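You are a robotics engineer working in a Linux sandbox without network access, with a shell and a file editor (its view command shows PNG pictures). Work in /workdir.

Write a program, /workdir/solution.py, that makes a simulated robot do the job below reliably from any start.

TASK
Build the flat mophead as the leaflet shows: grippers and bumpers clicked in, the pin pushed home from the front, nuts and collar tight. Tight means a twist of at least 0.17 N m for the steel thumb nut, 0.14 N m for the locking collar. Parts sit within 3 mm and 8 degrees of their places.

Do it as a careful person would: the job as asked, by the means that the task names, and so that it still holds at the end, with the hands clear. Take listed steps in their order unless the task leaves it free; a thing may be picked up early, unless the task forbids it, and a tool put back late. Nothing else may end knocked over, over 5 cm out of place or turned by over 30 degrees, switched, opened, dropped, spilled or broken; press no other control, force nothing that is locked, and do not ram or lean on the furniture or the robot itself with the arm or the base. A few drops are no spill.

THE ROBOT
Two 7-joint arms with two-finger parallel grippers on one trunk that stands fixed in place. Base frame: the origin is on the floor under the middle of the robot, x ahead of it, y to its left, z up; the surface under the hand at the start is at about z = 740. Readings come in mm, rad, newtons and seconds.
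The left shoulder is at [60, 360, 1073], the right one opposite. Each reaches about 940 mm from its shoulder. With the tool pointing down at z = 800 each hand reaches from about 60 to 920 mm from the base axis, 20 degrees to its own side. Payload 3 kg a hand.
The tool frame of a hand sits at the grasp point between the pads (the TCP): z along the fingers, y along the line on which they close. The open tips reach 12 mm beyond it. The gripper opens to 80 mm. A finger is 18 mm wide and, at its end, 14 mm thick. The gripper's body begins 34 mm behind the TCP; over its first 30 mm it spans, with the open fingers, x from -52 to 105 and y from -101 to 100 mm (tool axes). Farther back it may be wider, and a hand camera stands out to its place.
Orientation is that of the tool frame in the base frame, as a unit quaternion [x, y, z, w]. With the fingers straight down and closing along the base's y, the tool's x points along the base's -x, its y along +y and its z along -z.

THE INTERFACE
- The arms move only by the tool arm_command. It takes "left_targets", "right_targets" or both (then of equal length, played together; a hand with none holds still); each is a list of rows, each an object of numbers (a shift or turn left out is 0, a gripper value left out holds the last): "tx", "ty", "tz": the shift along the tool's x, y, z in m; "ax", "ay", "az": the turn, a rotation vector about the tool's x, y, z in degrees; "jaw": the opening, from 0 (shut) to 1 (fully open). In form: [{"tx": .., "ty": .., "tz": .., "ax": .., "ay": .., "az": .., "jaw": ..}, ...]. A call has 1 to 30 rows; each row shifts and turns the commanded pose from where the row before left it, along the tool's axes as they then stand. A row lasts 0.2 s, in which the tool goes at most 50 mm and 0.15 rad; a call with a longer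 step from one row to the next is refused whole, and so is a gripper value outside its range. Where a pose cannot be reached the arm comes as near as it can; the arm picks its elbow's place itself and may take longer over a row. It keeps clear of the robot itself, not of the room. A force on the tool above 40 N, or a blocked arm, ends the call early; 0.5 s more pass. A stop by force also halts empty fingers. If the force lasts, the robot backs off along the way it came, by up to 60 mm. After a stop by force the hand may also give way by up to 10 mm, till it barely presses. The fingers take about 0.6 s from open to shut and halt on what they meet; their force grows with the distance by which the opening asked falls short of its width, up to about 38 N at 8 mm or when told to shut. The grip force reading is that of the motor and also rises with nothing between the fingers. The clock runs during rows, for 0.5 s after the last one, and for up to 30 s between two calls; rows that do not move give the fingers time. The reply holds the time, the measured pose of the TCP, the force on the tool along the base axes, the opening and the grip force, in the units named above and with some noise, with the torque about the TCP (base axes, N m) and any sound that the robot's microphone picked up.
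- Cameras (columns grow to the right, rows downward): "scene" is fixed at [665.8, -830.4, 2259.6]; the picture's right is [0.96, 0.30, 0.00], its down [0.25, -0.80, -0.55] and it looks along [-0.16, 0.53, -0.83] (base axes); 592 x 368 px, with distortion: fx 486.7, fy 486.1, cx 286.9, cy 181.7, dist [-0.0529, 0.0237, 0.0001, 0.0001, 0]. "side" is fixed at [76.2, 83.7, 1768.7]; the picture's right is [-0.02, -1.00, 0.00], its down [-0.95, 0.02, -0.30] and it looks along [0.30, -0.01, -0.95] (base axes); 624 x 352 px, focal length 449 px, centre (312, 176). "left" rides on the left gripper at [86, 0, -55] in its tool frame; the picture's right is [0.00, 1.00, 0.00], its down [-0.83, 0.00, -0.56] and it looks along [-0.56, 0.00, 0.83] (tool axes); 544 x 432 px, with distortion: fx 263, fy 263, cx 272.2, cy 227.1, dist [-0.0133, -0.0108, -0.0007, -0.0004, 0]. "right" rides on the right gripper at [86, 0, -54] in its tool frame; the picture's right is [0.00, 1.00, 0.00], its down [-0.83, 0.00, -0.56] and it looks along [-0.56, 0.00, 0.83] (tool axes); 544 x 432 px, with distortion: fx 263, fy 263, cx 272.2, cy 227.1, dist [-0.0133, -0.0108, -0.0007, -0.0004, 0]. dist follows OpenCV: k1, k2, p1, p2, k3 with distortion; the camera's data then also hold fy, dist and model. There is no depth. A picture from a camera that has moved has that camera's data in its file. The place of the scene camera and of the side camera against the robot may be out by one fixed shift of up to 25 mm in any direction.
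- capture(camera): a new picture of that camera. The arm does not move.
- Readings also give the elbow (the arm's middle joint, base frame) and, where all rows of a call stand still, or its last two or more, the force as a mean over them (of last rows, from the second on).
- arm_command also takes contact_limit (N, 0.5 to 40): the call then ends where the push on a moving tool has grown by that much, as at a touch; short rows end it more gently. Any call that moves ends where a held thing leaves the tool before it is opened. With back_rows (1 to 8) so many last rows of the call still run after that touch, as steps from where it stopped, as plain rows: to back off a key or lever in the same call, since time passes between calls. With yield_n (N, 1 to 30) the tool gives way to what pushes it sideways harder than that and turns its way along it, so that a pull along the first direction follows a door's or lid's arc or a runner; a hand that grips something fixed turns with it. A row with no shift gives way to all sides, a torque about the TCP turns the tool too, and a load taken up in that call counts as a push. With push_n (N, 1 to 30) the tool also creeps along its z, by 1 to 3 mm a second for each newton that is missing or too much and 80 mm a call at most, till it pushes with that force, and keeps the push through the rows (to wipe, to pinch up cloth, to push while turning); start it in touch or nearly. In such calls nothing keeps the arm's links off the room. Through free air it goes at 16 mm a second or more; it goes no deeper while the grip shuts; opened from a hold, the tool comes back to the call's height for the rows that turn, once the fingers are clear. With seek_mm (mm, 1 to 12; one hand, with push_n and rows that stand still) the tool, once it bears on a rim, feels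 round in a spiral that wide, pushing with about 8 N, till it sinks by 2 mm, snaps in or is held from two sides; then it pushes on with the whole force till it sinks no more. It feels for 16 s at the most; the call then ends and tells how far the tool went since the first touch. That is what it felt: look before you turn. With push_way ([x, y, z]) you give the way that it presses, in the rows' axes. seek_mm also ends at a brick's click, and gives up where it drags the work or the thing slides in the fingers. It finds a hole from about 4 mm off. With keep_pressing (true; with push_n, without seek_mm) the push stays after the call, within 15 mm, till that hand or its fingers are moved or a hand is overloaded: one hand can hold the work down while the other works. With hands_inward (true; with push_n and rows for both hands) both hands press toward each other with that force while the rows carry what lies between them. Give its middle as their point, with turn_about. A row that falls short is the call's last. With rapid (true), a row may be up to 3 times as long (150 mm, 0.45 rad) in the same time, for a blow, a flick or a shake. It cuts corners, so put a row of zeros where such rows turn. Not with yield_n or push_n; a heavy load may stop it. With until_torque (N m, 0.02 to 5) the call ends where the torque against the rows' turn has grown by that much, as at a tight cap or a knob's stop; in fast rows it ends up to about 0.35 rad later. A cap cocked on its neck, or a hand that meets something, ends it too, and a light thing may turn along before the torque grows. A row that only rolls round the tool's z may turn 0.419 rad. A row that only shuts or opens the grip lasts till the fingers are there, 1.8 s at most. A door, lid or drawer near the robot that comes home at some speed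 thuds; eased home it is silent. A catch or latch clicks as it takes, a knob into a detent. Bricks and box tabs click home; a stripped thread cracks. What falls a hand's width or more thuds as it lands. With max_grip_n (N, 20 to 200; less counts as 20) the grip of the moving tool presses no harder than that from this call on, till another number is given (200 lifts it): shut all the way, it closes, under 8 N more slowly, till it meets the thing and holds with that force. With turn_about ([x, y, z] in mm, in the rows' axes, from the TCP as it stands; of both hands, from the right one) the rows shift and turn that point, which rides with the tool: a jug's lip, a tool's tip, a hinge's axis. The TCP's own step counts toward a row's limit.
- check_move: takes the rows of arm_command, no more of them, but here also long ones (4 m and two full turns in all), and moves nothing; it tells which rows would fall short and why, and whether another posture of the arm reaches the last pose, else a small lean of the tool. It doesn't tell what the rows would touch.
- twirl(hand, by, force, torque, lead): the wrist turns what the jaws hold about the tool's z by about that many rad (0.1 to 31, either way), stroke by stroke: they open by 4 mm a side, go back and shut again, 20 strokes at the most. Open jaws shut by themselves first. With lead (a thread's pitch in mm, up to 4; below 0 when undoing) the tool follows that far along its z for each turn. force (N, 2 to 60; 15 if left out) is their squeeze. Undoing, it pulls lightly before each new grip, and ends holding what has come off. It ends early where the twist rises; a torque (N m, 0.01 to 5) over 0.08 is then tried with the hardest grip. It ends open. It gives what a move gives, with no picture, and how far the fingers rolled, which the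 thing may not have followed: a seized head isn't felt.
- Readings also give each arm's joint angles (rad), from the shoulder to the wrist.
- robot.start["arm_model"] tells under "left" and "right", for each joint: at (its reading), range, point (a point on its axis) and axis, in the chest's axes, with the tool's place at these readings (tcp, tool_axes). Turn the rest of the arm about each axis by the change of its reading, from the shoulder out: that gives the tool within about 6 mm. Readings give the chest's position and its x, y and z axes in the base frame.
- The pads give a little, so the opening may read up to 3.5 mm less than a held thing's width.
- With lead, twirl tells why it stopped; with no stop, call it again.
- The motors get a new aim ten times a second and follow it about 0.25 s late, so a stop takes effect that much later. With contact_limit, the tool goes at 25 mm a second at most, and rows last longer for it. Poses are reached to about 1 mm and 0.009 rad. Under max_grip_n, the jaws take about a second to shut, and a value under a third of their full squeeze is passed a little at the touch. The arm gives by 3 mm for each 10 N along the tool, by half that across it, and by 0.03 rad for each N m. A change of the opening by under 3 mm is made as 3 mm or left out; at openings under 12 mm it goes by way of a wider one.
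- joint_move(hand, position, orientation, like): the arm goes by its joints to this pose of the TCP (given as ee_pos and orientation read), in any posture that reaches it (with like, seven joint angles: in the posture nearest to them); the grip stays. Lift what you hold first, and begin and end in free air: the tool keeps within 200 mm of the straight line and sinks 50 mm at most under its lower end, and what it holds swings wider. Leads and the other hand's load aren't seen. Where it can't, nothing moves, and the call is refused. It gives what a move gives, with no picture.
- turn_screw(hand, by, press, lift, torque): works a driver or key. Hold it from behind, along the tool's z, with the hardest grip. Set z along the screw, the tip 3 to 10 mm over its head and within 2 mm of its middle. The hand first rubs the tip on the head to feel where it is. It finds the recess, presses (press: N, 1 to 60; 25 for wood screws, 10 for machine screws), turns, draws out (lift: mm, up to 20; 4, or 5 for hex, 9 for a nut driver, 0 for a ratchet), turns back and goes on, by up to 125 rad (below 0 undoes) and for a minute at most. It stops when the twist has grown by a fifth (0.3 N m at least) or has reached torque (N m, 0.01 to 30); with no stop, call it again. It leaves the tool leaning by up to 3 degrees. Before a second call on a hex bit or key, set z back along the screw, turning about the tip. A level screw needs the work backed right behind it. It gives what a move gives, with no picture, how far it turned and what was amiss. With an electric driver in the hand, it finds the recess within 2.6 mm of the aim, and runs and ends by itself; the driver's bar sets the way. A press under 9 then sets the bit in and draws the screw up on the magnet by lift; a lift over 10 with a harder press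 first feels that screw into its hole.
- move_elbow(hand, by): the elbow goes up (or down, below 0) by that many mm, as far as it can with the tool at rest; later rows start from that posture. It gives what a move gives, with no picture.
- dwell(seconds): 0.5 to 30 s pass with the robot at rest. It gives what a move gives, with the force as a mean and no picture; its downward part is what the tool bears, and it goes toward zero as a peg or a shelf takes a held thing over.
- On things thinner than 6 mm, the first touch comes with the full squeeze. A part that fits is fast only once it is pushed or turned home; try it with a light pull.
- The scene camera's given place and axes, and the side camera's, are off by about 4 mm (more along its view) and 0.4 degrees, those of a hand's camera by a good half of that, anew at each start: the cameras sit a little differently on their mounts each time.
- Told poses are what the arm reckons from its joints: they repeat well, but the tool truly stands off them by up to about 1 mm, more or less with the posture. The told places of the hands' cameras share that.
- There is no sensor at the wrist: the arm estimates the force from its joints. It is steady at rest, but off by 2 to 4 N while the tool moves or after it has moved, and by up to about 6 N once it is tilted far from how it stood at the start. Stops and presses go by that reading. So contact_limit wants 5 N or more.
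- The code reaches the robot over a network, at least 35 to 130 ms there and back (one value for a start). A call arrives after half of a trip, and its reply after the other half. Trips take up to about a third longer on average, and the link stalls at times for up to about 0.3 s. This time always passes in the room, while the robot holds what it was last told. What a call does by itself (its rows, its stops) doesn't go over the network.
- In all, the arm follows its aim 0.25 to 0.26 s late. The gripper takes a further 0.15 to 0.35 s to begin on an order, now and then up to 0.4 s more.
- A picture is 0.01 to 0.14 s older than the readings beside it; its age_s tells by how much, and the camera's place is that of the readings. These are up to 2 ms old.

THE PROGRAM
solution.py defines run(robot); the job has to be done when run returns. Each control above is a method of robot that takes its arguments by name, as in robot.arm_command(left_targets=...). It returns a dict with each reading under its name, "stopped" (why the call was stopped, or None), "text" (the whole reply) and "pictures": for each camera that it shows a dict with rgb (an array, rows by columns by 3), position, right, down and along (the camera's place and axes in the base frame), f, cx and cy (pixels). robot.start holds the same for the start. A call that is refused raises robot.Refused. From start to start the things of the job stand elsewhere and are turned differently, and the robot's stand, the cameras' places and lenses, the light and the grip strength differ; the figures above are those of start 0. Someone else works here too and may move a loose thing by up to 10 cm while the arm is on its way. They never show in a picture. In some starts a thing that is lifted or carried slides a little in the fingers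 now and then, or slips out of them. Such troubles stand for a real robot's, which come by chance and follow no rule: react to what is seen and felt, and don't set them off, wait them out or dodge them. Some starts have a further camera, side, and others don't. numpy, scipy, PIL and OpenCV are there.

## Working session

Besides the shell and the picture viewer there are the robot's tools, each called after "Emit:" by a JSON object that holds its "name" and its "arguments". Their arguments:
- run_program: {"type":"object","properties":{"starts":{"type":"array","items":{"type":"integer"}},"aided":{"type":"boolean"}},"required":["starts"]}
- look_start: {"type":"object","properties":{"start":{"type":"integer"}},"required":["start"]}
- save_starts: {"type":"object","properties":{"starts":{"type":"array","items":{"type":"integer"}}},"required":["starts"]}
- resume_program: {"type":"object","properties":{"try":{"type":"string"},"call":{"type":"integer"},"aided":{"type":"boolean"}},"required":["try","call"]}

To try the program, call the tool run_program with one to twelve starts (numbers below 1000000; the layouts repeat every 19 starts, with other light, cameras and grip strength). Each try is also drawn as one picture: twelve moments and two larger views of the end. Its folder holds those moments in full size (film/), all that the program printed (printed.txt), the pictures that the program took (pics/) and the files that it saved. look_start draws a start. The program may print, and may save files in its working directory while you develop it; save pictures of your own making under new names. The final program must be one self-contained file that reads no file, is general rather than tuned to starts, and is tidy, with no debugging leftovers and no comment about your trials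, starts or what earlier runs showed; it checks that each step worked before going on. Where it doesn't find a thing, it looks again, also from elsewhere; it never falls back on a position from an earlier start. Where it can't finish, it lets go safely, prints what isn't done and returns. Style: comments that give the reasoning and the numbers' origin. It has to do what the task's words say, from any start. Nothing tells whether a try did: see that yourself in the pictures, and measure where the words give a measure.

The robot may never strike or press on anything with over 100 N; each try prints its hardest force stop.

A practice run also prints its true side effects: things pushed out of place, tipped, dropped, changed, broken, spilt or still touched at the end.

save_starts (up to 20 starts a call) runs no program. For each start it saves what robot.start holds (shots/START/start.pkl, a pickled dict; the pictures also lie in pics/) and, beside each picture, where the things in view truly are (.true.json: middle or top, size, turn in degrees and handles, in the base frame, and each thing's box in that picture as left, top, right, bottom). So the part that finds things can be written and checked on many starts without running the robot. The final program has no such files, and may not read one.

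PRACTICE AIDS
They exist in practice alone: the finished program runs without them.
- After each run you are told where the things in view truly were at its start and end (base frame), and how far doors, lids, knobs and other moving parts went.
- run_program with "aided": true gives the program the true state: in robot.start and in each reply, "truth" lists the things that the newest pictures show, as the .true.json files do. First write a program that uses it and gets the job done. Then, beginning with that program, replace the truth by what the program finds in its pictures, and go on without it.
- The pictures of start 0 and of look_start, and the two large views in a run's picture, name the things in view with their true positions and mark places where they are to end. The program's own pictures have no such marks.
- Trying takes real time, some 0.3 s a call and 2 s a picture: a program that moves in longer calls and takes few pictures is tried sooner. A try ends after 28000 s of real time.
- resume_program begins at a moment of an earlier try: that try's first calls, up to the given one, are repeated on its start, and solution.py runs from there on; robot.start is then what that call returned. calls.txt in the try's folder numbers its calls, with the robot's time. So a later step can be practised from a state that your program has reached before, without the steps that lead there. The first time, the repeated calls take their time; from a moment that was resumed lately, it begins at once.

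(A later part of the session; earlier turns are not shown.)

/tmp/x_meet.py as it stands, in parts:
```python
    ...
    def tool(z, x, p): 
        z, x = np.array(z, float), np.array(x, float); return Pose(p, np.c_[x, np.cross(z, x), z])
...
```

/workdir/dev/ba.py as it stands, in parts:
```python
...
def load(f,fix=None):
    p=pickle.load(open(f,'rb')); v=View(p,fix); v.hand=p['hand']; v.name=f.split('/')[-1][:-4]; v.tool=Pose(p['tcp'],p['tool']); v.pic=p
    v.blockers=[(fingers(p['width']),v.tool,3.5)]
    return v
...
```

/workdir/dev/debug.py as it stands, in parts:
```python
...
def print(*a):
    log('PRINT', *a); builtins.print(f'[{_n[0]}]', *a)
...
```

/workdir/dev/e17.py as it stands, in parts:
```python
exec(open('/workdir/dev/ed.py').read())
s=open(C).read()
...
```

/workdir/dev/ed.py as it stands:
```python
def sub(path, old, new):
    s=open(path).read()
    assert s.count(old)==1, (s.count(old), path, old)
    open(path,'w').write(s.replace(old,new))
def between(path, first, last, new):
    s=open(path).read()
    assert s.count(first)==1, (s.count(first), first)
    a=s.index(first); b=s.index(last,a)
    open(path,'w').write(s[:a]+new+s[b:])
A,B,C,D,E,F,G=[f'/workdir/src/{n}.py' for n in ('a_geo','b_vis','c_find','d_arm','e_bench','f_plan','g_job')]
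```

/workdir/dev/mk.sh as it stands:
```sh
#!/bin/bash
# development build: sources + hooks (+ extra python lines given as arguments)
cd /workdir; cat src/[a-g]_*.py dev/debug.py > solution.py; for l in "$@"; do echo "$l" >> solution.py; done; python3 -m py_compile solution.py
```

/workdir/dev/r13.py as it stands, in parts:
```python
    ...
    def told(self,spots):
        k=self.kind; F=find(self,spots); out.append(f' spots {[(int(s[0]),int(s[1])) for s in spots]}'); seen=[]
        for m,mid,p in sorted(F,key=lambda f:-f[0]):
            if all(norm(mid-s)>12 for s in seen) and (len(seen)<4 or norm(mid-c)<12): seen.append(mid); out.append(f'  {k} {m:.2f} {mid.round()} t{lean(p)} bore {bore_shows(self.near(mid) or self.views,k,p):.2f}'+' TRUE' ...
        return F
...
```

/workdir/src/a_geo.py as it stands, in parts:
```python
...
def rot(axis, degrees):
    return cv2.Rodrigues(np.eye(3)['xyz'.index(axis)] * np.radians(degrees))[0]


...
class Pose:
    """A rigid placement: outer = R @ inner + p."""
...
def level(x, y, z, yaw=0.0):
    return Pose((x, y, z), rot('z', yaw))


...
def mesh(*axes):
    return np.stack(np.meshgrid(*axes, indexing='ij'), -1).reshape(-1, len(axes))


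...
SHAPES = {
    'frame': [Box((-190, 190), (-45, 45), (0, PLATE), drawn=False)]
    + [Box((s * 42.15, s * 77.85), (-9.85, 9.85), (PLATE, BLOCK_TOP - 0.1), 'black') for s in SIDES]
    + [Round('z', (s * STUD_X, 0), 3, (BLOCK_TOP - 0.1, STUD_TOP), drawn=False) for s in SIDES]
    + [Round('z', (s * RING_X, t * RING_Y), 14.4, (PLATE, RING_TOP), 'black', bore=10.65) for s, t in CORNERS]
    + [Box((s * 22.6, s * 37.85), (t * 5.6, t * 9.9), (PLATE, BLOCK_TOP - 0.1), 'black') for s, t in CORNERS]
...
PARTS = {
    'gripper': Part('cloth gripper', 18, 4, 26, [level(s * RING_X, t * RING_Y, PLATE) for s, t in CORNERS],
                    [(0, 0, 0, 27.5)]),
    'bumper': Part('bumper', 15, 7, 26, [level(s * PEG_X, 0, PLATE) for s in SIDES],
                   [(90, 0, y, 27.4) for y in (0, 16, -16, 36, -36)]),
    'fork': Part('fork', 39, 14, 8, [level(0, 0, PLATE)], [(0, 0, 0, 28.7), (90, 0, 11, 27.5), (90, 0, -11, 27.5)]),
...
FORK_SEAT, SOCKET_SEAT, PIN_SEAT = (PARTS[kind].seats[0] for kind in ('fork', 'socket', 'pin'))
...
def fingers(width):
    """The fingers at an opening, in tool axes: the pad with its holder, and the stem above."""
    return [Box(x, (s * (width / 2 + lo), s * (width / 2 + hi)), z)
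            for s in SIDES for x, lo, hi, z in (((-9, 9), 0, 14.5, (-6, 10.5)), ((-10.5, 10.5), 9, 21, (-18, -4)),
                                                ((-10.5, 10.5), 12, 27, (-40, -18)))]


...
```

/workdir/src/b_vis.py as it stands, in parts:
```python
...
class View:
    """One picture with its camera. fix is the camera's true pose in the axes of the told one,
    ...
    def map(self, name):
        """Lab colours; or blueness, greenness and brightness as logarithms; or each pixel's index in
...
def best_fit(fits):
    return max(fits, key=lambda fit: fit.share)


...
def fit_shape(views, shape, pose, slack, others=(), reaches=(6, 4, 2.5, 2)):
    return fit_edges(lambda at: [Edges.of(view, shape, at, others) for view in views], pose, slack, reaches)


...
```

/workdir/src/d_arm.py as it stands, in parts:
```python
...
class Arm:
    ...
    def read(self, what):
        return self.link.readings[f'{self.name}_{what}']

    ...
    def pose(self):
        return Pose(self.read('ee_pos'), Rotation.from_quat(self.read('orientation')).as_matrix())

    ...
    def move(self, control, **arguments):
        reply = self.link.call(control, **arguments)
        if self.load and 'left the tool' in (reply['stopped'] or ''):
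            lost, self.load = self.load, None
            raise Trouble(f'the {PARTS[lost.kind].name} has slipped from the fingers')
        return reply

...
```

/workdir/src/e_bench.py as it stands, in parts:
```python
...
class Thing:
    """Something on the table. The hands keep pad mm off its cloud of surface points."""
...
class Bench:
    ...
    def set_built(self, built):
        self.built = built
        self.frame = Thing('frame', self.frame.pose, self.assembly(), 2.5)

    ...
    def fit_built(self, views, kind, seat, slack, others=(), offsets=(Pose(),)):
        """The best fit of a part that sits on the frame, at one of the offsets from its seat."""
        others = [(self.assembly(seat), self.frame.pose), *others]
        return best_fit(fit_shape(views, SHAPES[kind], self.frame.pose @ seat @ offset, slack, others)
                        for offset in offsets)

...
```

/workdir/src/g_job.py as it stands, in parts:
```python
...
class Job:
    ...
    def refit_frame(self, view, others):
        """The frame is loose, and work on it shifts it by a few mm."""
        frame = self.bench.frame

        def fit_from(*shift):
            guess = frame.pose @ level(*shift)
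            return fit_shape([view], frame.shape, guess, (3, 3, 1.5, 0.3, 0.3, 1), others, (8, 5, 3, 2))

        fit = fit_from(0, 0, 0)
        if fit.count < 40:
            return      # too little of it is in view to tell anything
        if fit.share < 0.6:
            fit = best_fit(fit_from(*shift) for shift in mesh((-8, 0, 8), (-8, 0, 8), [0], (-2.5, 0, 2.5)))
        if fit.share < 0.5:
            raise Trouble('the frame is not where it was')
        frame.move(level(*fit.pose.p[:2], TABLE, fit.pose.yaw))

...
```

```bash
cd /workdir && export OMP_NUM_THREADS=1; cat > dev/r15.py <<'E'
exec(open('/workdir/dev/lib.py').read())
from PIL import Image
def pv(f,fix,tint):
    d=json.load(open(f+'.json')); d['rgb']=np.array(Image.open(f+'.png').convert('RGB'))
    v=View(d,Pose(fix),np.array(tint)); v.tool=v.told@Pose((86,0,-54),np.array([[0,1,0],[-.829,0,-.559],[-.559,0,.829]]).T).inv; v.hand=[(fingers(32),v.tool,1.5)]; return v
B=Bench(); B.frame=Thing('frame',level(645,40,740,-87.5)); B.set_built([(k,s) for k in ('gripper','bumper','fork','clamp','nut') for s in PARTS[k].seats])
vl=pv('runs/054_start197/pics/480_left',(-3.86,-1.22,-2.67),(-.39,-.11,4.83))
v=pv('runs/054_start197/pics/494_right',(-1.76,-.32,1.24),(-.36,-.1,4.95))
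print(vl.tool,v.tool)
f=fit_shape([vl],B.frame.shape,B.frame.pose,(3,3,1.5,.3,.3,1),(),(8,5,3,2)); print('left',f.pose,f.share,f.count)
P=level(*f.pose.p[:2],740,f.pose.yaw)
held=[(SHAPES['socket'],v.tool@Pose((0,0,72),rot('y',180)))]
for sh in [(0,0,0,0),(2,0,0,0),(-2,0,0,0),(0,2,0,0),(0,-2,0,0),(4,0,0,0),(-4,0,0,0),(0,4,0,0),(0,-4,0,0)]:
    g=fit_shape([v],B.frame.shape,P@level(*sh),(3,3,1.5,.3,.3,1),held,(8,5,3,2))
    B.frame.move(P@level(*sh)); h0=B.fit_built([v],'fork',FORK_SEAT,(3,3,1,1,.3,1),held)
    B.frame.move(level(*g.pose.p[:2],740,g.pose.yaw)); h=B.fit_built([v],'fork',FORK_SEAT,(3,3,1,1,.3,1),held)
    print(sh,'frame',g.pose,round(g.share,2),g.count,'fork',h.pose,round(h.share,2),'| no refit',round(h0.share,2))
E
python3 dev/r15.py
```

```text
(642.8, 105.7, 842.2; yaw 20.0, lean 1.0) (644.5, 39.5, 913.0; yaw 92.9, lean 1.0)
left (644.3, 39.9, 739.1; yaw -87.1, lean 0.3) 0.9035927653312683 269
(0, 0, 0, 0) frame (645.4, 39.4, 739.7; yaw -87.4, lean 0.0) 0.6 45 fork (644.9, 39.6, 749.7; yaw -86.9, lean 0.1) 0.97 | no refit 0.97
(2, 0, 0, 0) frame (645.4, 39.4, 739.6; yaw -87.4, lean 0.0) 0.6 45 fork (644.9, 39.6, 749.8; yaw -86.9, lean 0.0) 0.97 | no refit 0.97
(-2, 0, 0, 0) frame (645.4, 39.4, 739.6; yaw -87.4, lean 0.0) 0.6 45 fork (644.9, 39.6, 749.7; yaw -86.9, lean 0.0) 0.97 | no refit 0.96
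(0, 2, 0, 0) frame (645.5, 39.5, 739.6; yaw -87.4, lean 0.0) 0.6 45 fork (644.9, 39.6, 749.8; yaw -86.9, lean 0.1) 0.97 | no refit 0.97
(0, -2, 0, 0) frame (645.4, 39.5, 739.7; yaw -87.4, lean 0.0) 0.6 45 fork (644.9, 39.5, 749.8; yaw -86.9, lean 0.1) 0.97 | no refit 0.94
(4, 0, 0, 0) frame (644.5, 35.9, 740.0; yaw -87.1, lean 0.0) 0.0 0 fork (644.9, 39.4, 749.9; yaw -86.8, lean 0.1) 0.93 | no refit 0.93
(-4, 0, 0, 0) frame (645.4, 39.5, 739.6; yaw -87.4, lean 0.0) 0.6 45 fork (644.9, 39.6, 749.8; yaw -86.9, lean 0.1) 0.97 | no refit 0.95
(0, 4, 0, 0) frame (645.5, 39.5, 739.6; yaw -87.4, lean 0.0) 0.6 45 fork (644.9, 39.6, 749.7; yaw -86.9, lean 0.1) 0.96 | no refit 0.93
(0, -4, 0, 0) frame (645.4, 39.4, 739.6; yaw -87.4, lean 0.0) 0.6 45 fork (644.9, 39.5, 749.8; yaw -86.9, lean 0.0) 0.97 | no refit 0.24
```

```bash
cd /workdir && export OMP_NUM_THREADS=1; cat >> dev/r15.py <<'E'
print()
fs=[fit_shape([v],B.frame.shape,P@level(*sh),(3,3,1.5,.3,.3,1),held,(8,5,3,2)) for sh in mesh((-8,0,8),(-8,0,8),[0],(-2.5,0,2.5))]
for g in sorted(fs,key=lambda g:-g.share)[:8]: print(g.pose,round(g.share,2),g.count)
E
python3 dev/r15.py | tail -9; python3 - <<'E'
import glob,re,collections,numpy as np
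rows=[]
for f in sorted(glob.glob('/workdir/runs/0[45]*_start*/log.txt')):
    per=collections.defaultdict(list)
    for l in open(f):
        if 'FIT refit_frame' in l:
            n=int(l[1:].split()[0]); m=re.search(r'\(([-\d.]+), ([-\d.]+), [-\d.]+; yaw ([-\d.]+).*?\) (?:share )?([\d.]+) n (\d+)',l)
            if m: per[n].append(tuple(map(float,m.groups())))
    for n,v in per.items():
        if len(v)>1:
            b=max(v[1:],key=lambda t:t[3]); rows.append((f[14:26],n,v[0][3:],b[3:],round(np.hypot(b[0]-v[0][0],b[1]-v[0][1]),1)))
print(len(rows))
for r in rows:
    if r[-1]>1.0: print(r)
E
```

```text
(645.3, 33.4, 740.4; yaw -87.0, lean 0.0) 0.79 14
(647.9, 34.6, 740.4; yaw -86.0, lean 0.0) 0.69 16
(651.5, 33.8, 740.3; yaw -84.3, lean 0.0) 0.64 14
(645.3, 39.4, 739.6; yaw -87.4, lean 0.0) 0.62 45
(641.8, 33.2, 740.2; yaw -88.7, lean 0.0) 0.61 16
(645.4, 39.4, 739.7; yaw -87.4, lean 0.0) 0.6 45
(645.5, 39.5, 739.7; yaw -87.3, lean 0.0) 0.6 45
(645.5, 39.4, 739.7; yaw -87.4, lean 0.0) 0.59 46
16
('040_start125', 362, (0.48, 42.0), (0.55, 58.0), np.float64(2.5))
('040_start132', 500, (0.35, 350.0), (0.72, 355.0), np.float64(3.2))
('042_start144', 346, (0.46, 226.0), (0.93, 229.0), np.float64(4.9))
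('043_start159', 503, (0.37, 330.0), (0.8, 351.0), np.float64(3.3))
('043_start161', 288, (0.38, 229.0), (0.88, 223.0), np.float64(2.1))
('047_start20/', 767, (0.39, 335.0), (0.78, 340.0), np.float64(3.6))
('049_start170', 229, (0.06, 157.0), (0.94, 137.0), np.float64(9.4))
('053_start181', 340, (0.57, 353.0), (0.86, 356.0), np.float64(2.8))
('053_start185', 529, (0.37, 313.0), (0.86, 318.0), np.float64(2.3))
('053_start187', 229, (0.56, 371.0), (0.93, 366.0), np.float64(1.1))
('053_start190', 235, (0.29, 307.0), (0.94, 285.0), np.float64(5.1))
('053_start190', 394, (0.56, 57.0), (0.59, 71.0), np.float64(2.8))
```

```bash
cd /workdir && export OMP_NUM_THREADS=1; cat > /tmp/e.py <<'E'
exec(open('/workdir/dev/ed.py').read())
sub(G,"""        fit = fit_from(0, 0, 0)
        if fit.count < 40:
            return      # too little of it is in view to tell anything
        if fit.share < 0.6:
            fit = best_fit(fit_from(*shift) for shift in mesh((-8, 0, 8), (-8, 0, 8), [0], (-2.5, 0, 2.5)))
""","""        fit, enough = fit_from(0, 0, 0), 40     # fewer edge points than that tell nothing, for chance can meet them
        if fit.count < enough:
            return
        if fit.share < 0.6:
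            fits = (fit_from(*shift) for shift in mesh((-8, 0, 8), (-8, 0, 8), [0], (-2.5, 0, 2.5)))
            fit = best_fit(fit for fit in fits if fit.count >= enough)
""")
E
python3 /tmp/e.py; grep -E "^\[(6[6-9]|7[0-3]) " runs/053_start184/log.txt | grep -v FIT | cut -c1-250; grep -E "^\[(14[7-9]|15[0-4]) " runs/053_start186/log.txt | grep -v FIT | cut -c1-250
```

```text
[66 t99]   lower<mount L 3  (633.4, 108.6, 774.4; yaw -49.3, lean 0.1) F[-0.2 -0.3 -1.1] Mz0.04 w27.3 g30.2 
[67 t100]   lower<mount L 8 {'contact_limit': 5} (633.9, 109.6, 771.1; yaw -48.8, lean 0.2) F[-0.6 -0.1 -0.6] Mz0.05 w27.3 g29.6 stopped in row 5 (left hand): the force on the tool changed by as much as was asked; the commanded pose now lies on the r
[68 t102]   lower<mount L 4 {'push_n': 8.666666666666666} (633.9, 109.6, 771.0; yaw -48.7, lean 0.3) F[-4.5  1.8  8. ] Mz0.09 w27.3 g29.3 
[69 t103]   lower<mount L 4 {'push_n': 17.333333333333332} (633.8, 109.7, 770.6; yaw -48.7, lean 0.3) F[-8.4  3.6 16.5] Mz0.12 w27.5 g30.1 
[70 t104]   lower<mount L 8 {'push_n': 26} (633.9, 109.7, 766.3; yaw -48.9, lean 0.1) F[-1.6  0.2 -0.9] Mz-0.08 w27.8 g29.9 heard: snap | stopped in row 3 (left hand): the force on the tool passed its limit at 40 N (the readings are from after the st
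[71 t105]   let_go<mount L 1  (634.6, 109.0, 766.4; yaw -48.9, lean 0.1) F[-0.8 -0.3 -1.1] Mz0.03 w37.8 g0.1 
[72 t107]   mount L 7  (634.2, 109.3, 816.2; yaw -48.8, lean 0.1) F[-0.7  0.2 -1.1] Mz0.02 w37.8 g0.1 
[72 t107] STEP fitting cloth gripper 2
[72 t107] PLAN gripper ('gripper', np.float64(10.0), 'left', 'grasp', (603.2, 342.7, 758.0; yaw -45.0, lean 0.0), 'w', 27.5, 'seat', (-124.0, -24.0, 10.0; yaw -0.0, lean 0.0), 'tool', (584.9, 113.4, 768.0; yaw -49.2, lean 0.0), 'tipped', False, (603.
[73 t111]   try_routes<travel<approach L J  (603.2, 342.9, 872.8; yaw -45.0, lean 0.0) F[-0.4  0.2  0.4] Mz0.12 w37.8 g0.3 
[147 t195]   lower<mount L 3  (668.6, 260.0, 775.5; yaw -4.8, lean 0.4) F[ 0.1  2.  -0.8] Mz0.1 w27.3 g40.6 
[148 t197]   lower<mount L 10 {'contact_limit': 5} (668.4, 259.9, 772.1; yaw -4.8, lean 0.4) F[ 1.   1.9 -0.7] Mz0.01 w27.3 g40.8 stopped in row 5 (left hand): the force on the tool changed by as much as was asked; the commanded pose now lies on the 
[149 t198]   lower<mount L 4 {'push_n': 8.666666666666666} (668.3, 259.9, 772.0; yaw -4.8, lean 0.3) F[-3.4  2.7  8.1] Mz0.01 w27.3 g40.7 
[150 t200]   lower<mount L 4 {'push_n': 17.333333333333332} (668.3, 259.9, 771.9; yaw -4.8, lean 0.3) F[-6.9  3.4 16.1] Mz0.01 w27.3 g41.0 
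[151 t201]   lower<mount L 8 {'push_n': 26} (668.6, 260.2, 764.1; yaw -4.8, lean 0.3) F[1.5 1.3 0.9] Mz0.05 w27.3 g40.6 heard: snap | stopped in row 4 (left hand): the force on the tool passed its limit at 40 N (the readings are from after the stop);
[152 t202]   let_go<mount L 1  (668.5, 260.2, 764.0; yaw -4.8, lean 0.3) F[ 1.4  1.5 -0.3] Mz0.05 w37.4 g0.0 
[153 t204]   mount L 6  (668.7, 260.0, 813.7; yaw -4.8, lean 0.3) F[-0.1  3.   0. ] Mz-0.02 w37.4 g0.3 
[153 t204] STEP fitting bumper 2
[153 t204] PLAN bumper ('bumper', np.float64(17.2), 'right', 'grasp', (756.1, -266.3, 755.0; yaw -6.4, lean 0.0), 'w', 27.4, 'seat', (176.0, 0.0, 10.0; yaw -0.0, lean 0.0), 'tool', (635.8, -90.5, 765.0; yaw -5.1, lean 0.0), 'tipped', False, (756.1, -
[154 t206]   try_routes<park<approach L J  (439.5, 370.4, 1035.2; yaw -0.0, lean 19.7) F[-0.1  1.2 -0.7] Mz0.04 w37.4 g0.1 
```

```bash
cd /workdir && dev/mk.sh "$(cat dev/x_drop2.py)" "DROPS={k:(1,0.5) for k in PARTS}"
```

```text
(no output)
```

Emit:
{"name": "run_program", "arguments": {"starts": [217,218,219,220,221,222,224,225], "aided": true}}

```text
start 217: the program ran to its end; ended at 2064 s after 1023 calls; force stops 0; side effects: none; picture: runs/056_start217/film.png
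truly, at the start (base frame, mm): bare mop frame middle [615.0, 56.0, 766.0], turned -85.0 degrees; saddle clamp middle [488.0, 155.0, 748.0], turned -80.0 degrees; saddle clamp middle [755.0, 115.0, 748.0], turned -167.0 degrees; swivel fork middle [766.0, 222.0, 762.0], turned 116.0 degrees; pole socket middle [599.0, -389.0, 788.0], turned -129.0 degrees; pivot pin middle [499.0, 1.0, 747.0], turned 129.0 degrees; cloth gripper middle [535.0, 380.0, 747.0], turned 81.0 degrees; cloth gripper middle [473.0, 353.0, 747.0], turned 80.0 degrees; cloth gripper middle [739.0, 408.0, 747.0], turned -18.0 degrees; cloth gripper middle [568.0, 284.0, 747.0], turned 64.0 degrees; end bumper middle [758.0, 351.0, 748.0], turned -79.0 degrees; steel thumb nut middle [462.0, -204.0, 747.0], turned 55.0 degrees; end bumper middle [712.0, -253.0, 748.0], turned -104.0 degrees; steel thumb nut middle [542.0, -241.0, 747.0], turned -119.0 degrees; locking collar middle [747.0, 5.0, 751.0], turned 76.0 degrees; pin rest middle [492.0, 60.0, 747.0], turned -90.0 degrees
truly, at the end (base frame, mm): bare mop frame middle [616.0, 58.0, 766.0], turned -85.0 degrees; saddle clamp middle [621.0, 7.0, 766.0], turned -85.0 degrees; saddle clamp middle [612.0, 110.0, 766.0], turned 95.0 degrees; swivel fork middle [616.0, 58.0, 772.0], turned 95.0 degrees; pole socket middle [616.0, 58.0, 816.0], turned -85.0 degrees; pivot pin middle [609.0, 57.0, 784.0], turned -83.0 degrees; cloth gripper middle [581.0, 179.0, 757.0], turned 72.0 degrees; cloth gripper middle [604.0, -68.0, 758.0], turned 85.0 degrees; cloth gripper middle [652.0, -63.0, 758.0], turned -154.0 degrees; cloth gripper middle [628.0, 184.0, 758.0], turned 84.0 degrees; end bumper middle [600.0, 233.0, 758.0], turned -84.0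 degrees; steel thumb nut middle [622.0, -6.0, 781.0], turned 72.0 degrees; end bumper middle [633.0, -117.0, 758.0], turned 95.0 degrees; steel thumb nut middle [610.0, 122.0, 781.0], turned -84.0 degrees; locking collar middle [616.0, 58.0, 857.0], turned -180.0 degrees; socket stand middle [620.0, -230.0, 751.0], turned -90.0 degrees
[44] Trouble in fitting cloth gripper 1: DROP gripper.
[105] slide gripper [-0.3   0.02  2.82] [-0.05  0.26 -0.  ]
[229] slide gripper [ 0.18 -0.03  1.49] [0.02 0.49 0.01]
[254] Trouble in fitting bumper 1: DROP bumper.
[419] Trouble in fitting the fork: DROP fork.
[538] Trouble in fitting clamp 1: DROP clamp.
[606] slide clamp [-0.17 -0.02  4.23] [ 0.45 -0.93 -0.24]
[750] Trouble in fitting the socket: the socket has slipped from the fingers.
[928] Trouble in fitting the collar: DROP collar.
[1023] The mophead is built.
[1023] cpu 654 pics 282

start 218: the program ran to its end; ended at 1769 s after 879 calls; force stops 1, the hardest at 40 N; side effects: none; picture: runs/056_start218/film.png
truly, at the start (base frame, mm): bare mop frame middle [552.0, 10.0, 766.0], turned -90.0 degrees; saddle clamp middle [411.0, 160.0, 748.0], turned -124.0 degrees; saddle clamp middle [419.0, -56.0, 748.0], turned 9.0 degrees; swivel fork middle [570.0, 420.0, 762.0], turned -28.0 degrees; pole socket middle [449.0, -137.0, 788.0], turned -21.0 degrees; pivot pin middle [426.0, 37.0, 748.0], turned -23.0 degrees; cloth gripper middle [433.0, 345.0, 747.0], turned 63.0 degrees; cloth gripper middle [446.0, 270.0, 747.0], turned 88.0 degrees; cloth gripper middle [498.0, 347.0, 747.0], turned 92.0 degrees; cloth gripper middle [577.0, 257.0, 747.0], turned -10.0 degrees; end bumper middle [663.0, 204.0, 748.0], turned -126.0 degrees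; steel thumb nut middle [500.0, -265.0, 747.0], turned 76.0 degrees; end bumper middle [680.0, -290.0, 748.0], turned -68.0 degrees; steel thumb nut middle [453.0, -310.0, 747.0], turned 114.0 degrees; locking collar middle [669.0, -99.0, 751.0], turned -134.0 degrees; socket stand middle [570.0, -280.0, 751.0], turned -90.0 degrees
truly, at the end (base frame, mm): bare mop frame middle [550.0, 11.0, 766.0], turned -90.0 degrees; saddle clamp middle [550.0, -41.0, 766.0], turned -90.0 degrees; saddle clamp middle [550.0, 63.0, 766.0], turned 90.0 degrees; swivel fork middle [550.0, 12.0, 772.0], turned 90.0 degrees; pole socket middle [550.0, 11.0, 816.0], turned -90.0 degrees; pivot pin middle [543.0, 11.0, 784.0], turned -89.0 degrees; cloth gripper middle [525.0, -113.0, 758.0], turned -27.0 degrees; cloth gripper middle [526.0, 135.0, 758.0], turned 103.0 degrees; cloth gripper middle [574.0, 135.0, 758.0], turned 52.0 degrees; cloth gripper middle [573.0, -113.0, 758.0], turned -159.0 degrees; end bumper middle [550.0, 187.0, 758.0], turned -90.0 degrees; steel thumb nut middle [550.0, -53.0, 781.0], turned 27.0 degrees; end bumper middle [549.0, -165.0, 758.0], turned 90.0 degrees; steel thumb nut middle [550.0, 75.0, 781.0], turned 142.0 degrees; locking collar middle [550.0, 11.0, 857.0], turned -73.0 degrees; socket stand middle [570.0, -280.0, 751.0], turned -90.0 degrees
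[43] Trouble in fitting cloth gripper 1: DROP gripper.
[183] Trouble in fitting cloth gripper 2: the cloth gripper is not where it was.
[309] Trouble in fitting bumper 1: DROP bumper.
[423] Trouble in fitting clamp 1: DROP clamp.
[532] Trouble in fitting thumb nut 1: DROP nut.
[784] Trouble in fitting the collar: DROP collar.
[879] The mophead is built.
[879] cpu 323 pics 233

start 219: the program ran to its end; ended at 2022 s after 998 calls; force stops 0; side effects: none; picture: runs/056_start219/film.png
truly, at the start (base frame, mm): bare mop frame middle [585.0, 36.0, 766.0], turned -90.0 degrees; saddle clamp middle [456.0, 208.0, 748.0], turned -14.0 degrees; saddle clamp middle [448.0, -125.0, 748.0], turned -107.0 degrees; swivel fork middle [459.0, 294.0, 762.0], turned -70.0 degrees; pole socket middle [708.0, 46.0, 788.0], turned 76.0 degrees; pivot pin middle [478.0, 1.0, 748.0], turned -167.0 degrees; cloth gripper middle [593.0, 389.0, 747.0], turned 94.0 degrees; cloth gripper middle [528.0, 275.0, 747.0], turned 96.0 degrees; cloth gripper middle [668.0, 213.0, 747.0], turned 73.0 degrees; cloth gripper middle [622.0, 289.0, 747.0], turned 91.0 degrees; end bumper middle [782.0, 256.0, 748.0], turned -68.0 degrees; steel thumb nut middle [456.0, -257.0, 747.0], turned 144.0 degrees; end bumper middle [739.0, -207.0, 748.0], turned -90.0 degrees; steel thumb nut middle [540.0, -242.0, 747.0], turned 33.0 degrees; locking collar middle [696.0, -83.0, 751.0], turned -51.0 degrees; socket stand middle [620.0, -280.0, 751.0], turned -90.0 degrees
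truly, at the end (base frame, mm): bare mop frame middle [589.0, 35.0, 766.0], turned -88.0 degrees; saddle clamp middle [591.0, -16.0, 766.0], turned -89.0 degrees; saddle clamp middle [588.0, 86.0, 766.0], turned 92.0 degrees; swivel fork middle [590.0, 36.0, 772.0], turned -88.0 degrees; pole socket middle [590.0, 36.0, 816.0], turned -88.0 degrees; pivot pin middle [582.0, 36.0, 784.0], turned -89.0 degrees; cloth gripper middle [562.0, 159.0, 758.0], turned 116.0 degrees; cloth gripper middle [569.0, -89.0, 758.0], turned 121.0 degrees; cloth gripper middle [610.0, 160.0, 758.0], turned 37.0 degrees; cloth gripper middle [617.0, -88.0, 758.0], turned 46.0 degrees; end bumper middle [595.0, -141.0, 758.0], turned -89.0 degrees; steel thumb nut middle [588.0, 99.0, 781.0], turned 154.0 degrees; end bumper middle [584.0, 211.0, 758.0], turned 92.0 degrees; steel thumb nut middle [591.0, -29.0, 781.0], turned 49.0 degrees; locking collar middle [590.0, 36.0, 857.0], turned -49.0 degrees; socket stand middle [620.0, -280.0, 751.0], turned -90.0 degrees
[64] Trouble in fitting cloth gripper 1: DROP gripper.
[106] Trouble in fitting cloth gripper 1: the cloth gripper is not where it was.
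[264] Trouble in fitting bumper 1: DROP bumper.
[338] Trouble in fitting bumper 1: the bumper has shifted far in the fingers.
[394] slide bumper [-2.24 -0.04  0.11] [-0.12  0.7  -0.13]
[525] Trouble in fitting clamp 1: DROP clamp.
[757] Trouble in fitting the socket: DROP socket.
[998] The mophead is built.
[998] cpu 597 pics 256

start 220: the program ran to its end; ended at 1555 s after 748 calls; force stops 0; side effects: none; picture: runs/056_start220/film.png
truly, at the start (base frame, mm): bare mop frame middle [500.0, 8.0, 766.0], turned -86.0 degrees; saddle clamp middle [613.0, 186.0, 748.0], turned 28.0 degrees; saddle clamp middle [604.0, 83.0, 748.0], turned -60.0 degrees; swivel fork middle [551.0, 407.0, 762.0], turned 141.0 degrees; pole socket middle [658.0, -37.0, 788.0], turned -1.0 degrees; pivot pin middle [388.0, -49.0, 747.0], turned 113.0 degrees; cloth gripper middle [377.0, 309.0, 747.0], turned 91.0 degrees; cloth gripper middle [393.0, 174.0, 747.0], turned 121.0 degrees; cloth gripper middle [456.0, 340.0, 747.0], turned 116.0 degrees; cloth gripper middle [454.0, 268.0, 747.0], turned 112.0 degrees; end bumper middle [600.0, 313.0, 748.0], turned -91.0 degrees; steel thumb nut middle [400.0, -121.0, 747.0], turned 97.0 degrees; end bumper middle [625.0, -303.0, 748.0], turned -105.0 degrees; steel thumb nut middle [416.0, -343.0, 747.0], turned 142.0 degrees; locking collar middle [654.0, -103.0, 751.0], turned 97.0 degrees; pin rest middle [392.0, 10.0, 747.0], turned -90.0 degrees
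truly, at the end (base frame, mm): bare mop frame middle [490.0, 3.0, 766.0], turned -86.0 degrees; saddle clamp middle [494.0, -47.0, 766.0], turned -86.0 degrees; saddle clamp middle [486.0, 55.0, 766.0], turned 94.0 degrees; swivel fork middle [490.0, 4.0, 772.0], turned 94.0 degrees; pole socket middle [490.0, 4.0, 816.0], turned -86.0 degrees; pivot pin middle [483.0, 3.0, 784.0], turned -86.0 degrees; cloth gripper middle [474.0, -122.0, 758.0], turned 20.0 degrees; cloth gripper middle [522.0, -119.0, 758.0], turned 64.0 degrees; cloth gripper middle [457.0, 126.0, 758.0], turned 105.0 degrees; cloth gripper middle [505.0, 129.0, 758.0], turned 128.0 degrees; end bumper middle [478.0, 179.0, 758.0], turned -86.0 degrees; steel thumb nut middle [485.0, 67.0, 781.0], turned -177.0 degrees; end bumper middle [502.0, -172.0, 758.0], turned -86.0 degrees; steel thumb nut middle [494.0, -60.0, 781.0], turned 176.0 degrees; locking collar middle [490.0, 4.0, 857.0], turned -94.0 degrees; socket stand middle [520.0, -280.0, 751.0], turned -90.0 degrees
[143] Trouble in fitting bumper 1: DROP bumper.
[219] slide bumper [0.7  0.12 2.48] [-0.03 -1.93 -0.21]
[221] slide bumper [-0.23 -0.07  3.72] [0.19 0.77 0.24]
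[290] slide clamp [0.12 0.02 4.54] [ 0.1  -4.41  0.1 ]
[312] Trouble in fitting thumb nut 1: DROP nut.
[414] Trouble in fitting thumb nut 2: the thumb nut has slipped from the fingers.
[602] Trouble in fitting the collar: DROP collar.
[748] The mophead is built.
[748] cpu 235 pics 190

start 221: the program ran to its end; ended at 1446 s after 681 calls; force stops 0; side effects: none; picture: runs/056_start221/film.png
truly, at the start (base frame, mm): bare mop frame middle [522.0, -10.0, 766.0], turned -91.0 degrees; saddle clamp middle [464.0, 411.0, 748.0], turned -77.0 degrees; saddle clamp middle [354.0, 135.0, 748.0], turned 90.0 degrees; swivel fork middle [414.0, 125.0, 762.0], turned -112.0 degrees; pole socket middle [334.0, -74.0, 788.0], turned -136.0 degrees; pivot pin middle [403.0, -10.0, 751.0], turned -88.0 degrees; cloth gripper middle [370.0, 208.0, 747.0], turned 110.0 degrees; cloth gripper middle [394.0, 276.0, 747.0], turned 51.0 degrees; cloth gripper middle [625.0, 252.0, 747.0], turned 82.0 degrees; cloth gripper middle [516.0, 325.0, 747.0], turned 96.0 degrees; end bumper middle [679.0, 327.0, 748.0], turned 3.0 degrees; steel thumb nut middle [336.0, -171.0, 747.0], turned 88.0 degrees; end bumper middle [697.0, -272.0, 748.0], turned -97.0 degrees; steel thumb nut middle [461.0, -345.0, 747.0], turned 22.0 degrees; locking collar middle [626.0, -65.0, 751.0], turned 104.0 degrees; socket stand middle [520.0, -280.0, 751.0], turned -90.0 degrees
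truly, at the end (base frame, mm): bare mop frame middle [524.0, -14.0, 766.0], turned -91.0 degrees; saddle clamp middle [525.0, 37.0, 766.0], turned 90.0 degrees; saddle clamp middle [523.0, -66.0, 766.0], turned -91.0 degrees; swivel fork middle [524.0, -13.0, 772.0], turned -91.0 degrees; pole socket middle [524.0, -13.0, 816.0], turned -91.0 degrees; pivot pin middle [517.0, -14.0, 784.0], turned -90.0 degrees; cloth gripper middle [547.0, -138.0, 758.0], turned 137.0 degrees; cloth gripper middle [499.0, -137.0, 758.0], turned -24.0 degrees; cloth gripper middle [501.0, 111.0, 758.0], turned 125.0 degrees; cloth gripper middle [549.0, 110.0, 758.0], turned 111.0 degrees; end bumper middle [526.0, 162.0, 758.0], turned 90.0 degrees; steel thumb nut middle [525.0, 50.0, 781.0], turned 177.0 degrees; end bumper middle [522.0, -190.0, 758.0], turned -90.0 degrees; steel thumb nut middle [523.0, -78.0, 781.0], turned 94.0 degrees; locking collar middle [524.0, -13.0, 857.0], turned 179.0 degrees; socket stand middle [520.0, -280.0, 751.0], turned -90.0 degrees
[42] Trouble in fitting cloth gripper 1: DROP gripper.
[184] Trouble in fitting bumper 1: DROP bumper.
[347] Trouble in fitting thumb nut 1: DROP nut.
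[395] slide nut [-0.16 -0.01  1.73] [0.01 0.   0.  ]
[512] Trouble in fitting the socket: DROP socket.
[681] The mophead is built.
[681] cpu 340 pics 172

start 222: the program ran to its end; ended at 2428 s after 1245 calls; force stops 0; side effects: none; picture: runs/056_start222/film.png
truly, at the start (base frame, mm): bare mop frame middle [599.0, -12.0, 766.0], turned -94.0 degrees; saddle clamp middle [479.0, 151.0, 748.0], turned 82.0 degrees; saddle clamp middle [652.0, -389.0, 748.0], turned -151.0 degrees; swivel fork middle [714.0, 72.0, 762.0], turned 112.0 degrees; pole socket middle [475.0, -314.0, 788.0], turned 11.0 degrees; pivot pin middle [506.0, -44.0, 747.0], turned -6.0 degrees; cloth gripper middle [546.0, 386.0, 747.0], turned 81.0 degrees; cloth gripper middle [577.0, 217.0, 747.0], turned 70.0 degrees; cloth gripper middle [473.0, 321.0, 747.0], turned 123.0 degrees; cloth gripper middle [602.0, 343.0, 747.0], turned 98.0 degrees; end bumper middle [699.0, 290.0, 748.0], turned -125.0 degrees; steel thumb nut middle [503.0, -142.0, 747.0], turned -110.0 degrees; end bumper middle [798.0, -262.0, 748.0], turned -74.0 degrees; steel thumb nut middle [545.0, -342.0, 747.0], turned 113.0 degrees; locking collar middle [702.0, -100.0, 751.0], turned 52.0 degrees; socket stand middle [620.0, -280.0, 751.0], turned -90.0 degrees
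truly, at the end (base frame, mm): bare mop frame middle [600.0, -12.0, 766.0], turned -93.0 degrees; saddle clamp middle [603.0, 40.0, 766.0], turned 87.0 degrees; saddle clamp middle [597.0, -64.0, 766.0], turned -93.0 degrees; swivel fork middle [601.0, -12.0, 772.0], turned 87.0 degrees; pole socket middle [601.0, -12.0, 816.0], turned 85.0 degrees; pivot pin middle [594.0, -12.0, 783.0], turned -94.0 degrees; cloth gripper middle [569.0, -134.0, 758.0], turned 76.0 degrees; cloth gripper middle [632.0, 111.0, 758.0], turned 80.0 degrees; cloth gripper middle [617.0, -137.0, 758.0], turned 125.0 degrees; cloth gripper middle [584.0, 114.0, 758.0], turned 96.0 degrees; end bumper middle [590.0, -187.0, 758.0], turned -93.0 degrees; steel thumb nut middle [596.0, -75.0, 781.0], turned -11.0 degrees; end bumper middle [611.0, 164.0, 758.0], turned 87.0 degrees; steel thumb nut middle [604.0, 52.0, 781.0], turned 63.0 degrees; locking collar middle [601.0, -12.0, 857.0], turned -25.0 degrees; socket stand middle [620.0, -280.0, 751.0], turned -90.0 degrees
[162] Trouble in fitting bumper 1: DROP bumper.
[327] Trouble in fitting the fork: DROP fork.
[458] Trouble in fitting clamp 1: DROP clamp.
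[505] slide clamp [-0.51  0.01  2.22] [ 0.16 -0.66  0.03]
[555] Trouble in fitting clamp 2: the clamp looks different each time.
[615] slide clamp [-1.11 -0.02  2.26] [ 0.04  1.65 -0.15]
[687] Trouble in fitting thumb nut 1: DROP nut.
[929] Trouble in fitting the collar: DROP collar.
[1245] The mophead is built.
[1245] cpu 586 pics 355

start 224: the program ran to its end; ended at 1522 s after 854 calls; force stops 0; side effects: head clamp on the floor; picture: runs/056_start224/film.png
truly, at the start (base frame, mm): bare mop frame middle [649.0, 88.0, 766.0], turned -95.0 degrees; saddle clamp middle [726.0, 422.0, 748.0], turned -155.0 degrees; saddle clamp middle [579.0, -151.0, 748.0], turned -9.0 degrees; swivel fork middle [516.0, -24.0, 762.0], turned -60.0 degrees; pole socket middle [811.0, -142.0, 788.0], turned -15.0 degrees; pivot pin middle [511.0, 131.0, 751.0], turned -124.0 degrees; cloth gripper middle [705.0, 326.0, 747.0], turned -88.0 degrees; cloth gripper middle [520.0, 335.0, 747.0], turned 15.0 degrees; cloth gripper middle [615.0, 383.0, 747.0], turned 101.0 degrees; cloth gripper middle [749.0, 260.0, 747.0], turned 79.0 degrees; end bumper middle [802.0, 347.0, 748.0], turned -72.0 degrees; steel thumb nut middle [682.0, -144.0, 747.0], turned 55.0 degrees; end bumper middle [759.0, -265.0, 748.0], turned -96.0 degrees; steel thumb nut middle [553.0, -282.0, 747.0], turned -2.0 degrees; locking collar middle [754.0, -55.0, 751.0], turned 55.0 degrees; socket stand middle [670.0, -230.0, 751.0], turned -90.0 degrees
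truly, at the end (base frame, mm): bare mop frame middle [642.0, 87.0, 766.0], turned -95.0 degrees; saddle clamp middle [167.0, 458.0, 8.0], turned 146.0 degrees; saddle clamp middle [637.0, 36.0, 766.0], turned -95.0 degrees; swivel fork middle [642.0, 87.0, 772.0], turned -95.0 degrees; pole socket middle [811.0, -142.0, 788.0], turned -15.0 degrees; pivot pin middle [507.0, 132.0, 751.0], turned -126.0 degrees; cloth gripper middle [629.0, 212.0, 758.0], turned -93.0 degrees; cloth gripper middle [676.0, 208.0, 758.0], turned 9.0 degrees; cloth gripper middle [655.0, -39.0, 758.0], turned 163.0 degrees; cloth gripper middle [607.0, -35.0, 758.0], turned 27.0 degrees; end bumper middle [657.0, 262.0, 758.0], turned -95.0 degrees; steel thumb nut middle [682.0, -144.0, 747.0], turned 55.0 degrees; end bumper middle [626.0, -89.0, 758.0], turned -95.0 degrees; steel thumb nut middle [553.0, -282.0, 747.0], turned -2.0 degrees; locking collar middle [754.0, -55.0, 751.0], turned 55.0 degrees; pin rest middle [510.0, 130.0, 747.0], turned -126.0 degrees
[42] Trouble in fitting cloth gripper 1: DROP gripper.
[82] Trouble in fitting cloth gripper 1: the cloth gripper is not where it was.
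[405] Trouble in fitting clamp 1: DROP clamp.
[447] Trouble in fitting clamp 1: the jaws shut on 9.5 mm, not on the clamp.
[490] Trouble in fitting clamp 1: something is in the way at the clamp.
[526] Trouble in fitting clamp 1: the clamp is not where it was.
[584] Trouble in fitting clamp 2: the part was not found, or no hand can get at it.
[623] Trouble in fitting clamp 2: the part was not found, or no hand can get at it.
[660] Trouble in fitting clamp 2: the clamp is not where it was.
[693] Trouble in fitting clamp 2: the part was not found, or no hand can get at it.
[727] Trouble in fitting clamp 2: the clamp is not where it was.
[759] Trouble in fitting clamp 2: the part was not found, or no hand can get at it.
[802] Trouble in fitting clamp 2: the clamp slides down in the fingers.
[850] Trouble in fitting clamp 2: the clamp looks different each time.
[854] Not done: fitting clamp 2, fitting thumb nut 1, fitting thumb nut 2, fitting the socket, fitting the pin, fitting the collar.
[854] cpu 933 pics 294

start 225: the program ran to its end; ended at 1565 s after 760 calls; force stops 0; side effects: none; picture: runs/056_start225/film.png
truly, at the start (base frame, mm): bare mop frame middle [624.0, 92.0, 766.0], turned -80.0 degrees; saddle clamp middle [793.0, 446.0, 748.0], turned 168.0 degrees; saddle clamp middle [480.0, -81.0, 748.0], turned 22.0 degrees; swivel fork middle [755.0, 150.0, 762.0], turned 76.0 degrees; pole socket middle [720.0, -343.0, 788.0], turned -102.0 degrees; pivot pin middle [477.0, 71.0, 748.0], turned -45.0 degrees; cloth gripper middle [477.0, 311.0, 747.0], turned 73.0 degrees; cloth gripper middle [466.0, 230.0, 747.0], turned 91.0 degrees; cloth gripper middle [529.0, 400.0, 747.0], turned 103.0 degrees; cloth gripper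 middle [607.0, 360.0, 747.0], turned 117.0 degrees; end bumper middle [697.0, 360.0, 748.0], turned -83.0 degrees; steel thumb nut middle [548.0, -224.0, 747.0], turned 75.0 degrees; end bumper middle [743.0, -222.0, 748.0], turned -47.0 degrees; steel thumb nut middle [568.0, -341.0, 747.0], turned 38.0 degrees; locking collar middle [758.0, -1.0, 751.0], turned 84.0 degrees; socket stand middle [620.0, -230.0, 751.0], turned -90.0 degrees
truly, at the end (base frame, mm): bare mop frame middle [623.0, 92.0, 766.0], turned -80.0 degrees; saddle clamp middle [632.0, 42.0, 766.0], turned -80.0 degrees; saddle clamp middle [614.0, 142.0, 766.0], turned 100.0 degrees; swivel fork middle [623.0, 92.0, 772.0], turned 100.0 degrees; pole socket middle [623.0, 92.0, 816.0], turned -81.0 degrees; pivot pin middle [616.0, 91.0, 784.0], turned -81.0 degrees; cloth gripper middle [668.0, -26.0, 757.0], turned 82.0 degrees; cloth gripper middle [625.0, 218.0, 758.0], turned 115.0 degrees; cloth gripper middle [578.0, 210.0, 758.0], turned 112.0 degrees; cloth gripper middle [621.0, -34.0, 758.0], turned 112.0 degrees; end bumper middle [593.0, 265.0, 758.0], turned -80.0 degrees; steel thumb nut middle [634.0, 29.0, 781.0], turned 125.0 degrees; end bumper middle [653.0, -82.0, 758.0], turned -81.0 degrees; steel thumb nut middle [612.0, 155.0, 781.0], turned 12.0 degrees; locking collar middle [623.0, 92.0, 857.0], turned 19.0 degrees; socket stand middle [620.0, -230.0, 751.0], turned -90.0 degrees
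[214] Trouble in fitting clamp 1: DROP clamp.
[370] Trouble in fitting thumb nut 1: DROP nut.
[467] Trouble in fitting thumb nut 2: the part was not found, or no hand can get at it.
[760] The mophead is built.
[760] cpu 298 pics 191
```

```bash
cd /workdir; ls; cat dev/final.sh; wc -l src/*.py; export OMP_NUM_THREADS=1; python3 dev/lg.py 56/224 395 530 '(PRINT|PLAN|SURVEY|shut|take)' 200 | head -80
```

```text
__pycache__
dev
exp
keep
pics
runs
shots
solution.py
src
start0
#!/bin/bash
cd /workdir; cat src/[a-g]_*.py > solution.py; python3 -m py_compile solution.py
   360 src/a_geo.py
   228 src/b_vis.py
   310 src/c_find.py
   217 src/d_arm.py
   242 src/e_bench.py
   349 src/f_plan.py
   608 src/g_job.py
  2314 total
399 take L 2 (727.2 421.3 785.8 25.7 0.1) F[-0.7 -1.1 1.9] w38.9
400 take L 8 {cl: 8} (727.0 422.3 753.9 25.1 0.1) F[-0.3 1.3 1.9] w38.9
401 shut L 1 (727.0 422.3 753.9 25.1 0.1) F[-0.1 1.2 1.9] w28.6
402 FIT measure_grip clamp (726.6 422.1 739.9 -154.8 0.0) 0.90 n 144 d [-0.21 -0.3 -0.07 0 0 -0.02]
402 FIT measure_grip clamp (726.6 422.1 739.9 -154.8 0.0) 0.91 n 144 d [-0.21 -0.3 -0.08 0 0 -0.04]
402 FIT sight_load held (726.9 421.9 754.1 25.2 0.3) 0.91 n 154 d [ 0.16 -0.01 -0.12 0.09 0.18 -0.01]
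402 FIT sight_load held (726.9 421.9 754.1 25.2 0.3) 0.92 n 154 d [ 0.16 -0.01 -0.13 0.03 0.17 0 ]
403 grip L 2 (726.6 422.2 780.0 25.1 0.1) F[ 0.5 -0.6 1.1] w28.6
405 PRINT Trouble in fitting clamp 1: DROP clamp.
439 SURVEY frame (641.5 85.4 740.0 -95.0 0.0) leaf (860.0 62.5 740.0 -91.5 0.0) ((452.5) (-442.5) (560.0)) {1: (585.0)} [(socket (809.1 -140.9 740.0 156.9 0.0)) (collar (752.1 -54.2 740.0 0.0 0.0)) (pin (
439 PLAN clamp (clamp (57.3) left grasp (730.8 170.4 755.8 -165.0 0.2) w 16.3 seat None tool None tipped True (733.0 162.3 753.8 -62.4 90.0))
445 take L 2 (732.4 171.0 786.2 -165.1 1.1) F[-0.7 -0.5 2.3] w28.0
446 take L 8 {cl: 8} (733.0 171.2 756.1 -164.7 1.0) F[ 0.6 -0.4 1.4] w28.0
447 shut L 1 (733.0 171.1 757.4 -164.3 0.6) F[ 0.7 -0.2 3.3] w9.5
447 PRINT Trouble in fitting clamp 1: the jaws shut on 9.5 mm not on the clamp.
482 SURVEY frame (641.6 85.7 740.0 -95.0 0.0) leaf (860.0 65.0 740.0 -91.5 0.0) ((452.5) (-442.5) (560.0)) {1: (585.0)} [(socket (808.6 -140.2 740.0 -11.4 0.0)) (collar (751.9 -54.0 740.0 0.0 0.0)) (pin (
482 PLAN clamp (clamp (75.5) left grasp (592.9 -61.1 760.4 -96.3 3.7) w 28.5 seat None tool None tipped True (594.4 -44.9 766.1 -96.3 3.7))
489 take L 3 (600.4 -61.6 789.4 -98.9 7.3) F[-1.1 -1.5 2. ] w40.0
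490 take L 8 {cl: 8} (599.7 -61.4 780.1 -99.4 7.4) F[-0.7 0.2 1.3] w39.8 STOP5 touch
490 PRINT Trouble in fitting clamp 1: something is in the way at the clamp.
522 SURVEY frame (641.9 85.1 740.0 -94.9 0.0) leaf (860.0 62.5 740.0 -91.5 0.0) ((452.5) (-442.5) (560.0)) {1: (585.0)} [(socket (808.9 -140.4 740.0 -11.8 0.0)) (collar (752.3 -54.2 740.0 0.0 0.0)) (pin (
522 PLAN clamp (clamp (81.2) left grasp (864.9 277.5 782.9 17.2 19.6) w 16.3 seat None tool None tipped True (863.2 284.6 764.5 -72.9 86.6))
526 PRINT Trouble in fitting clamp 1: the clamp is not where it was.
```

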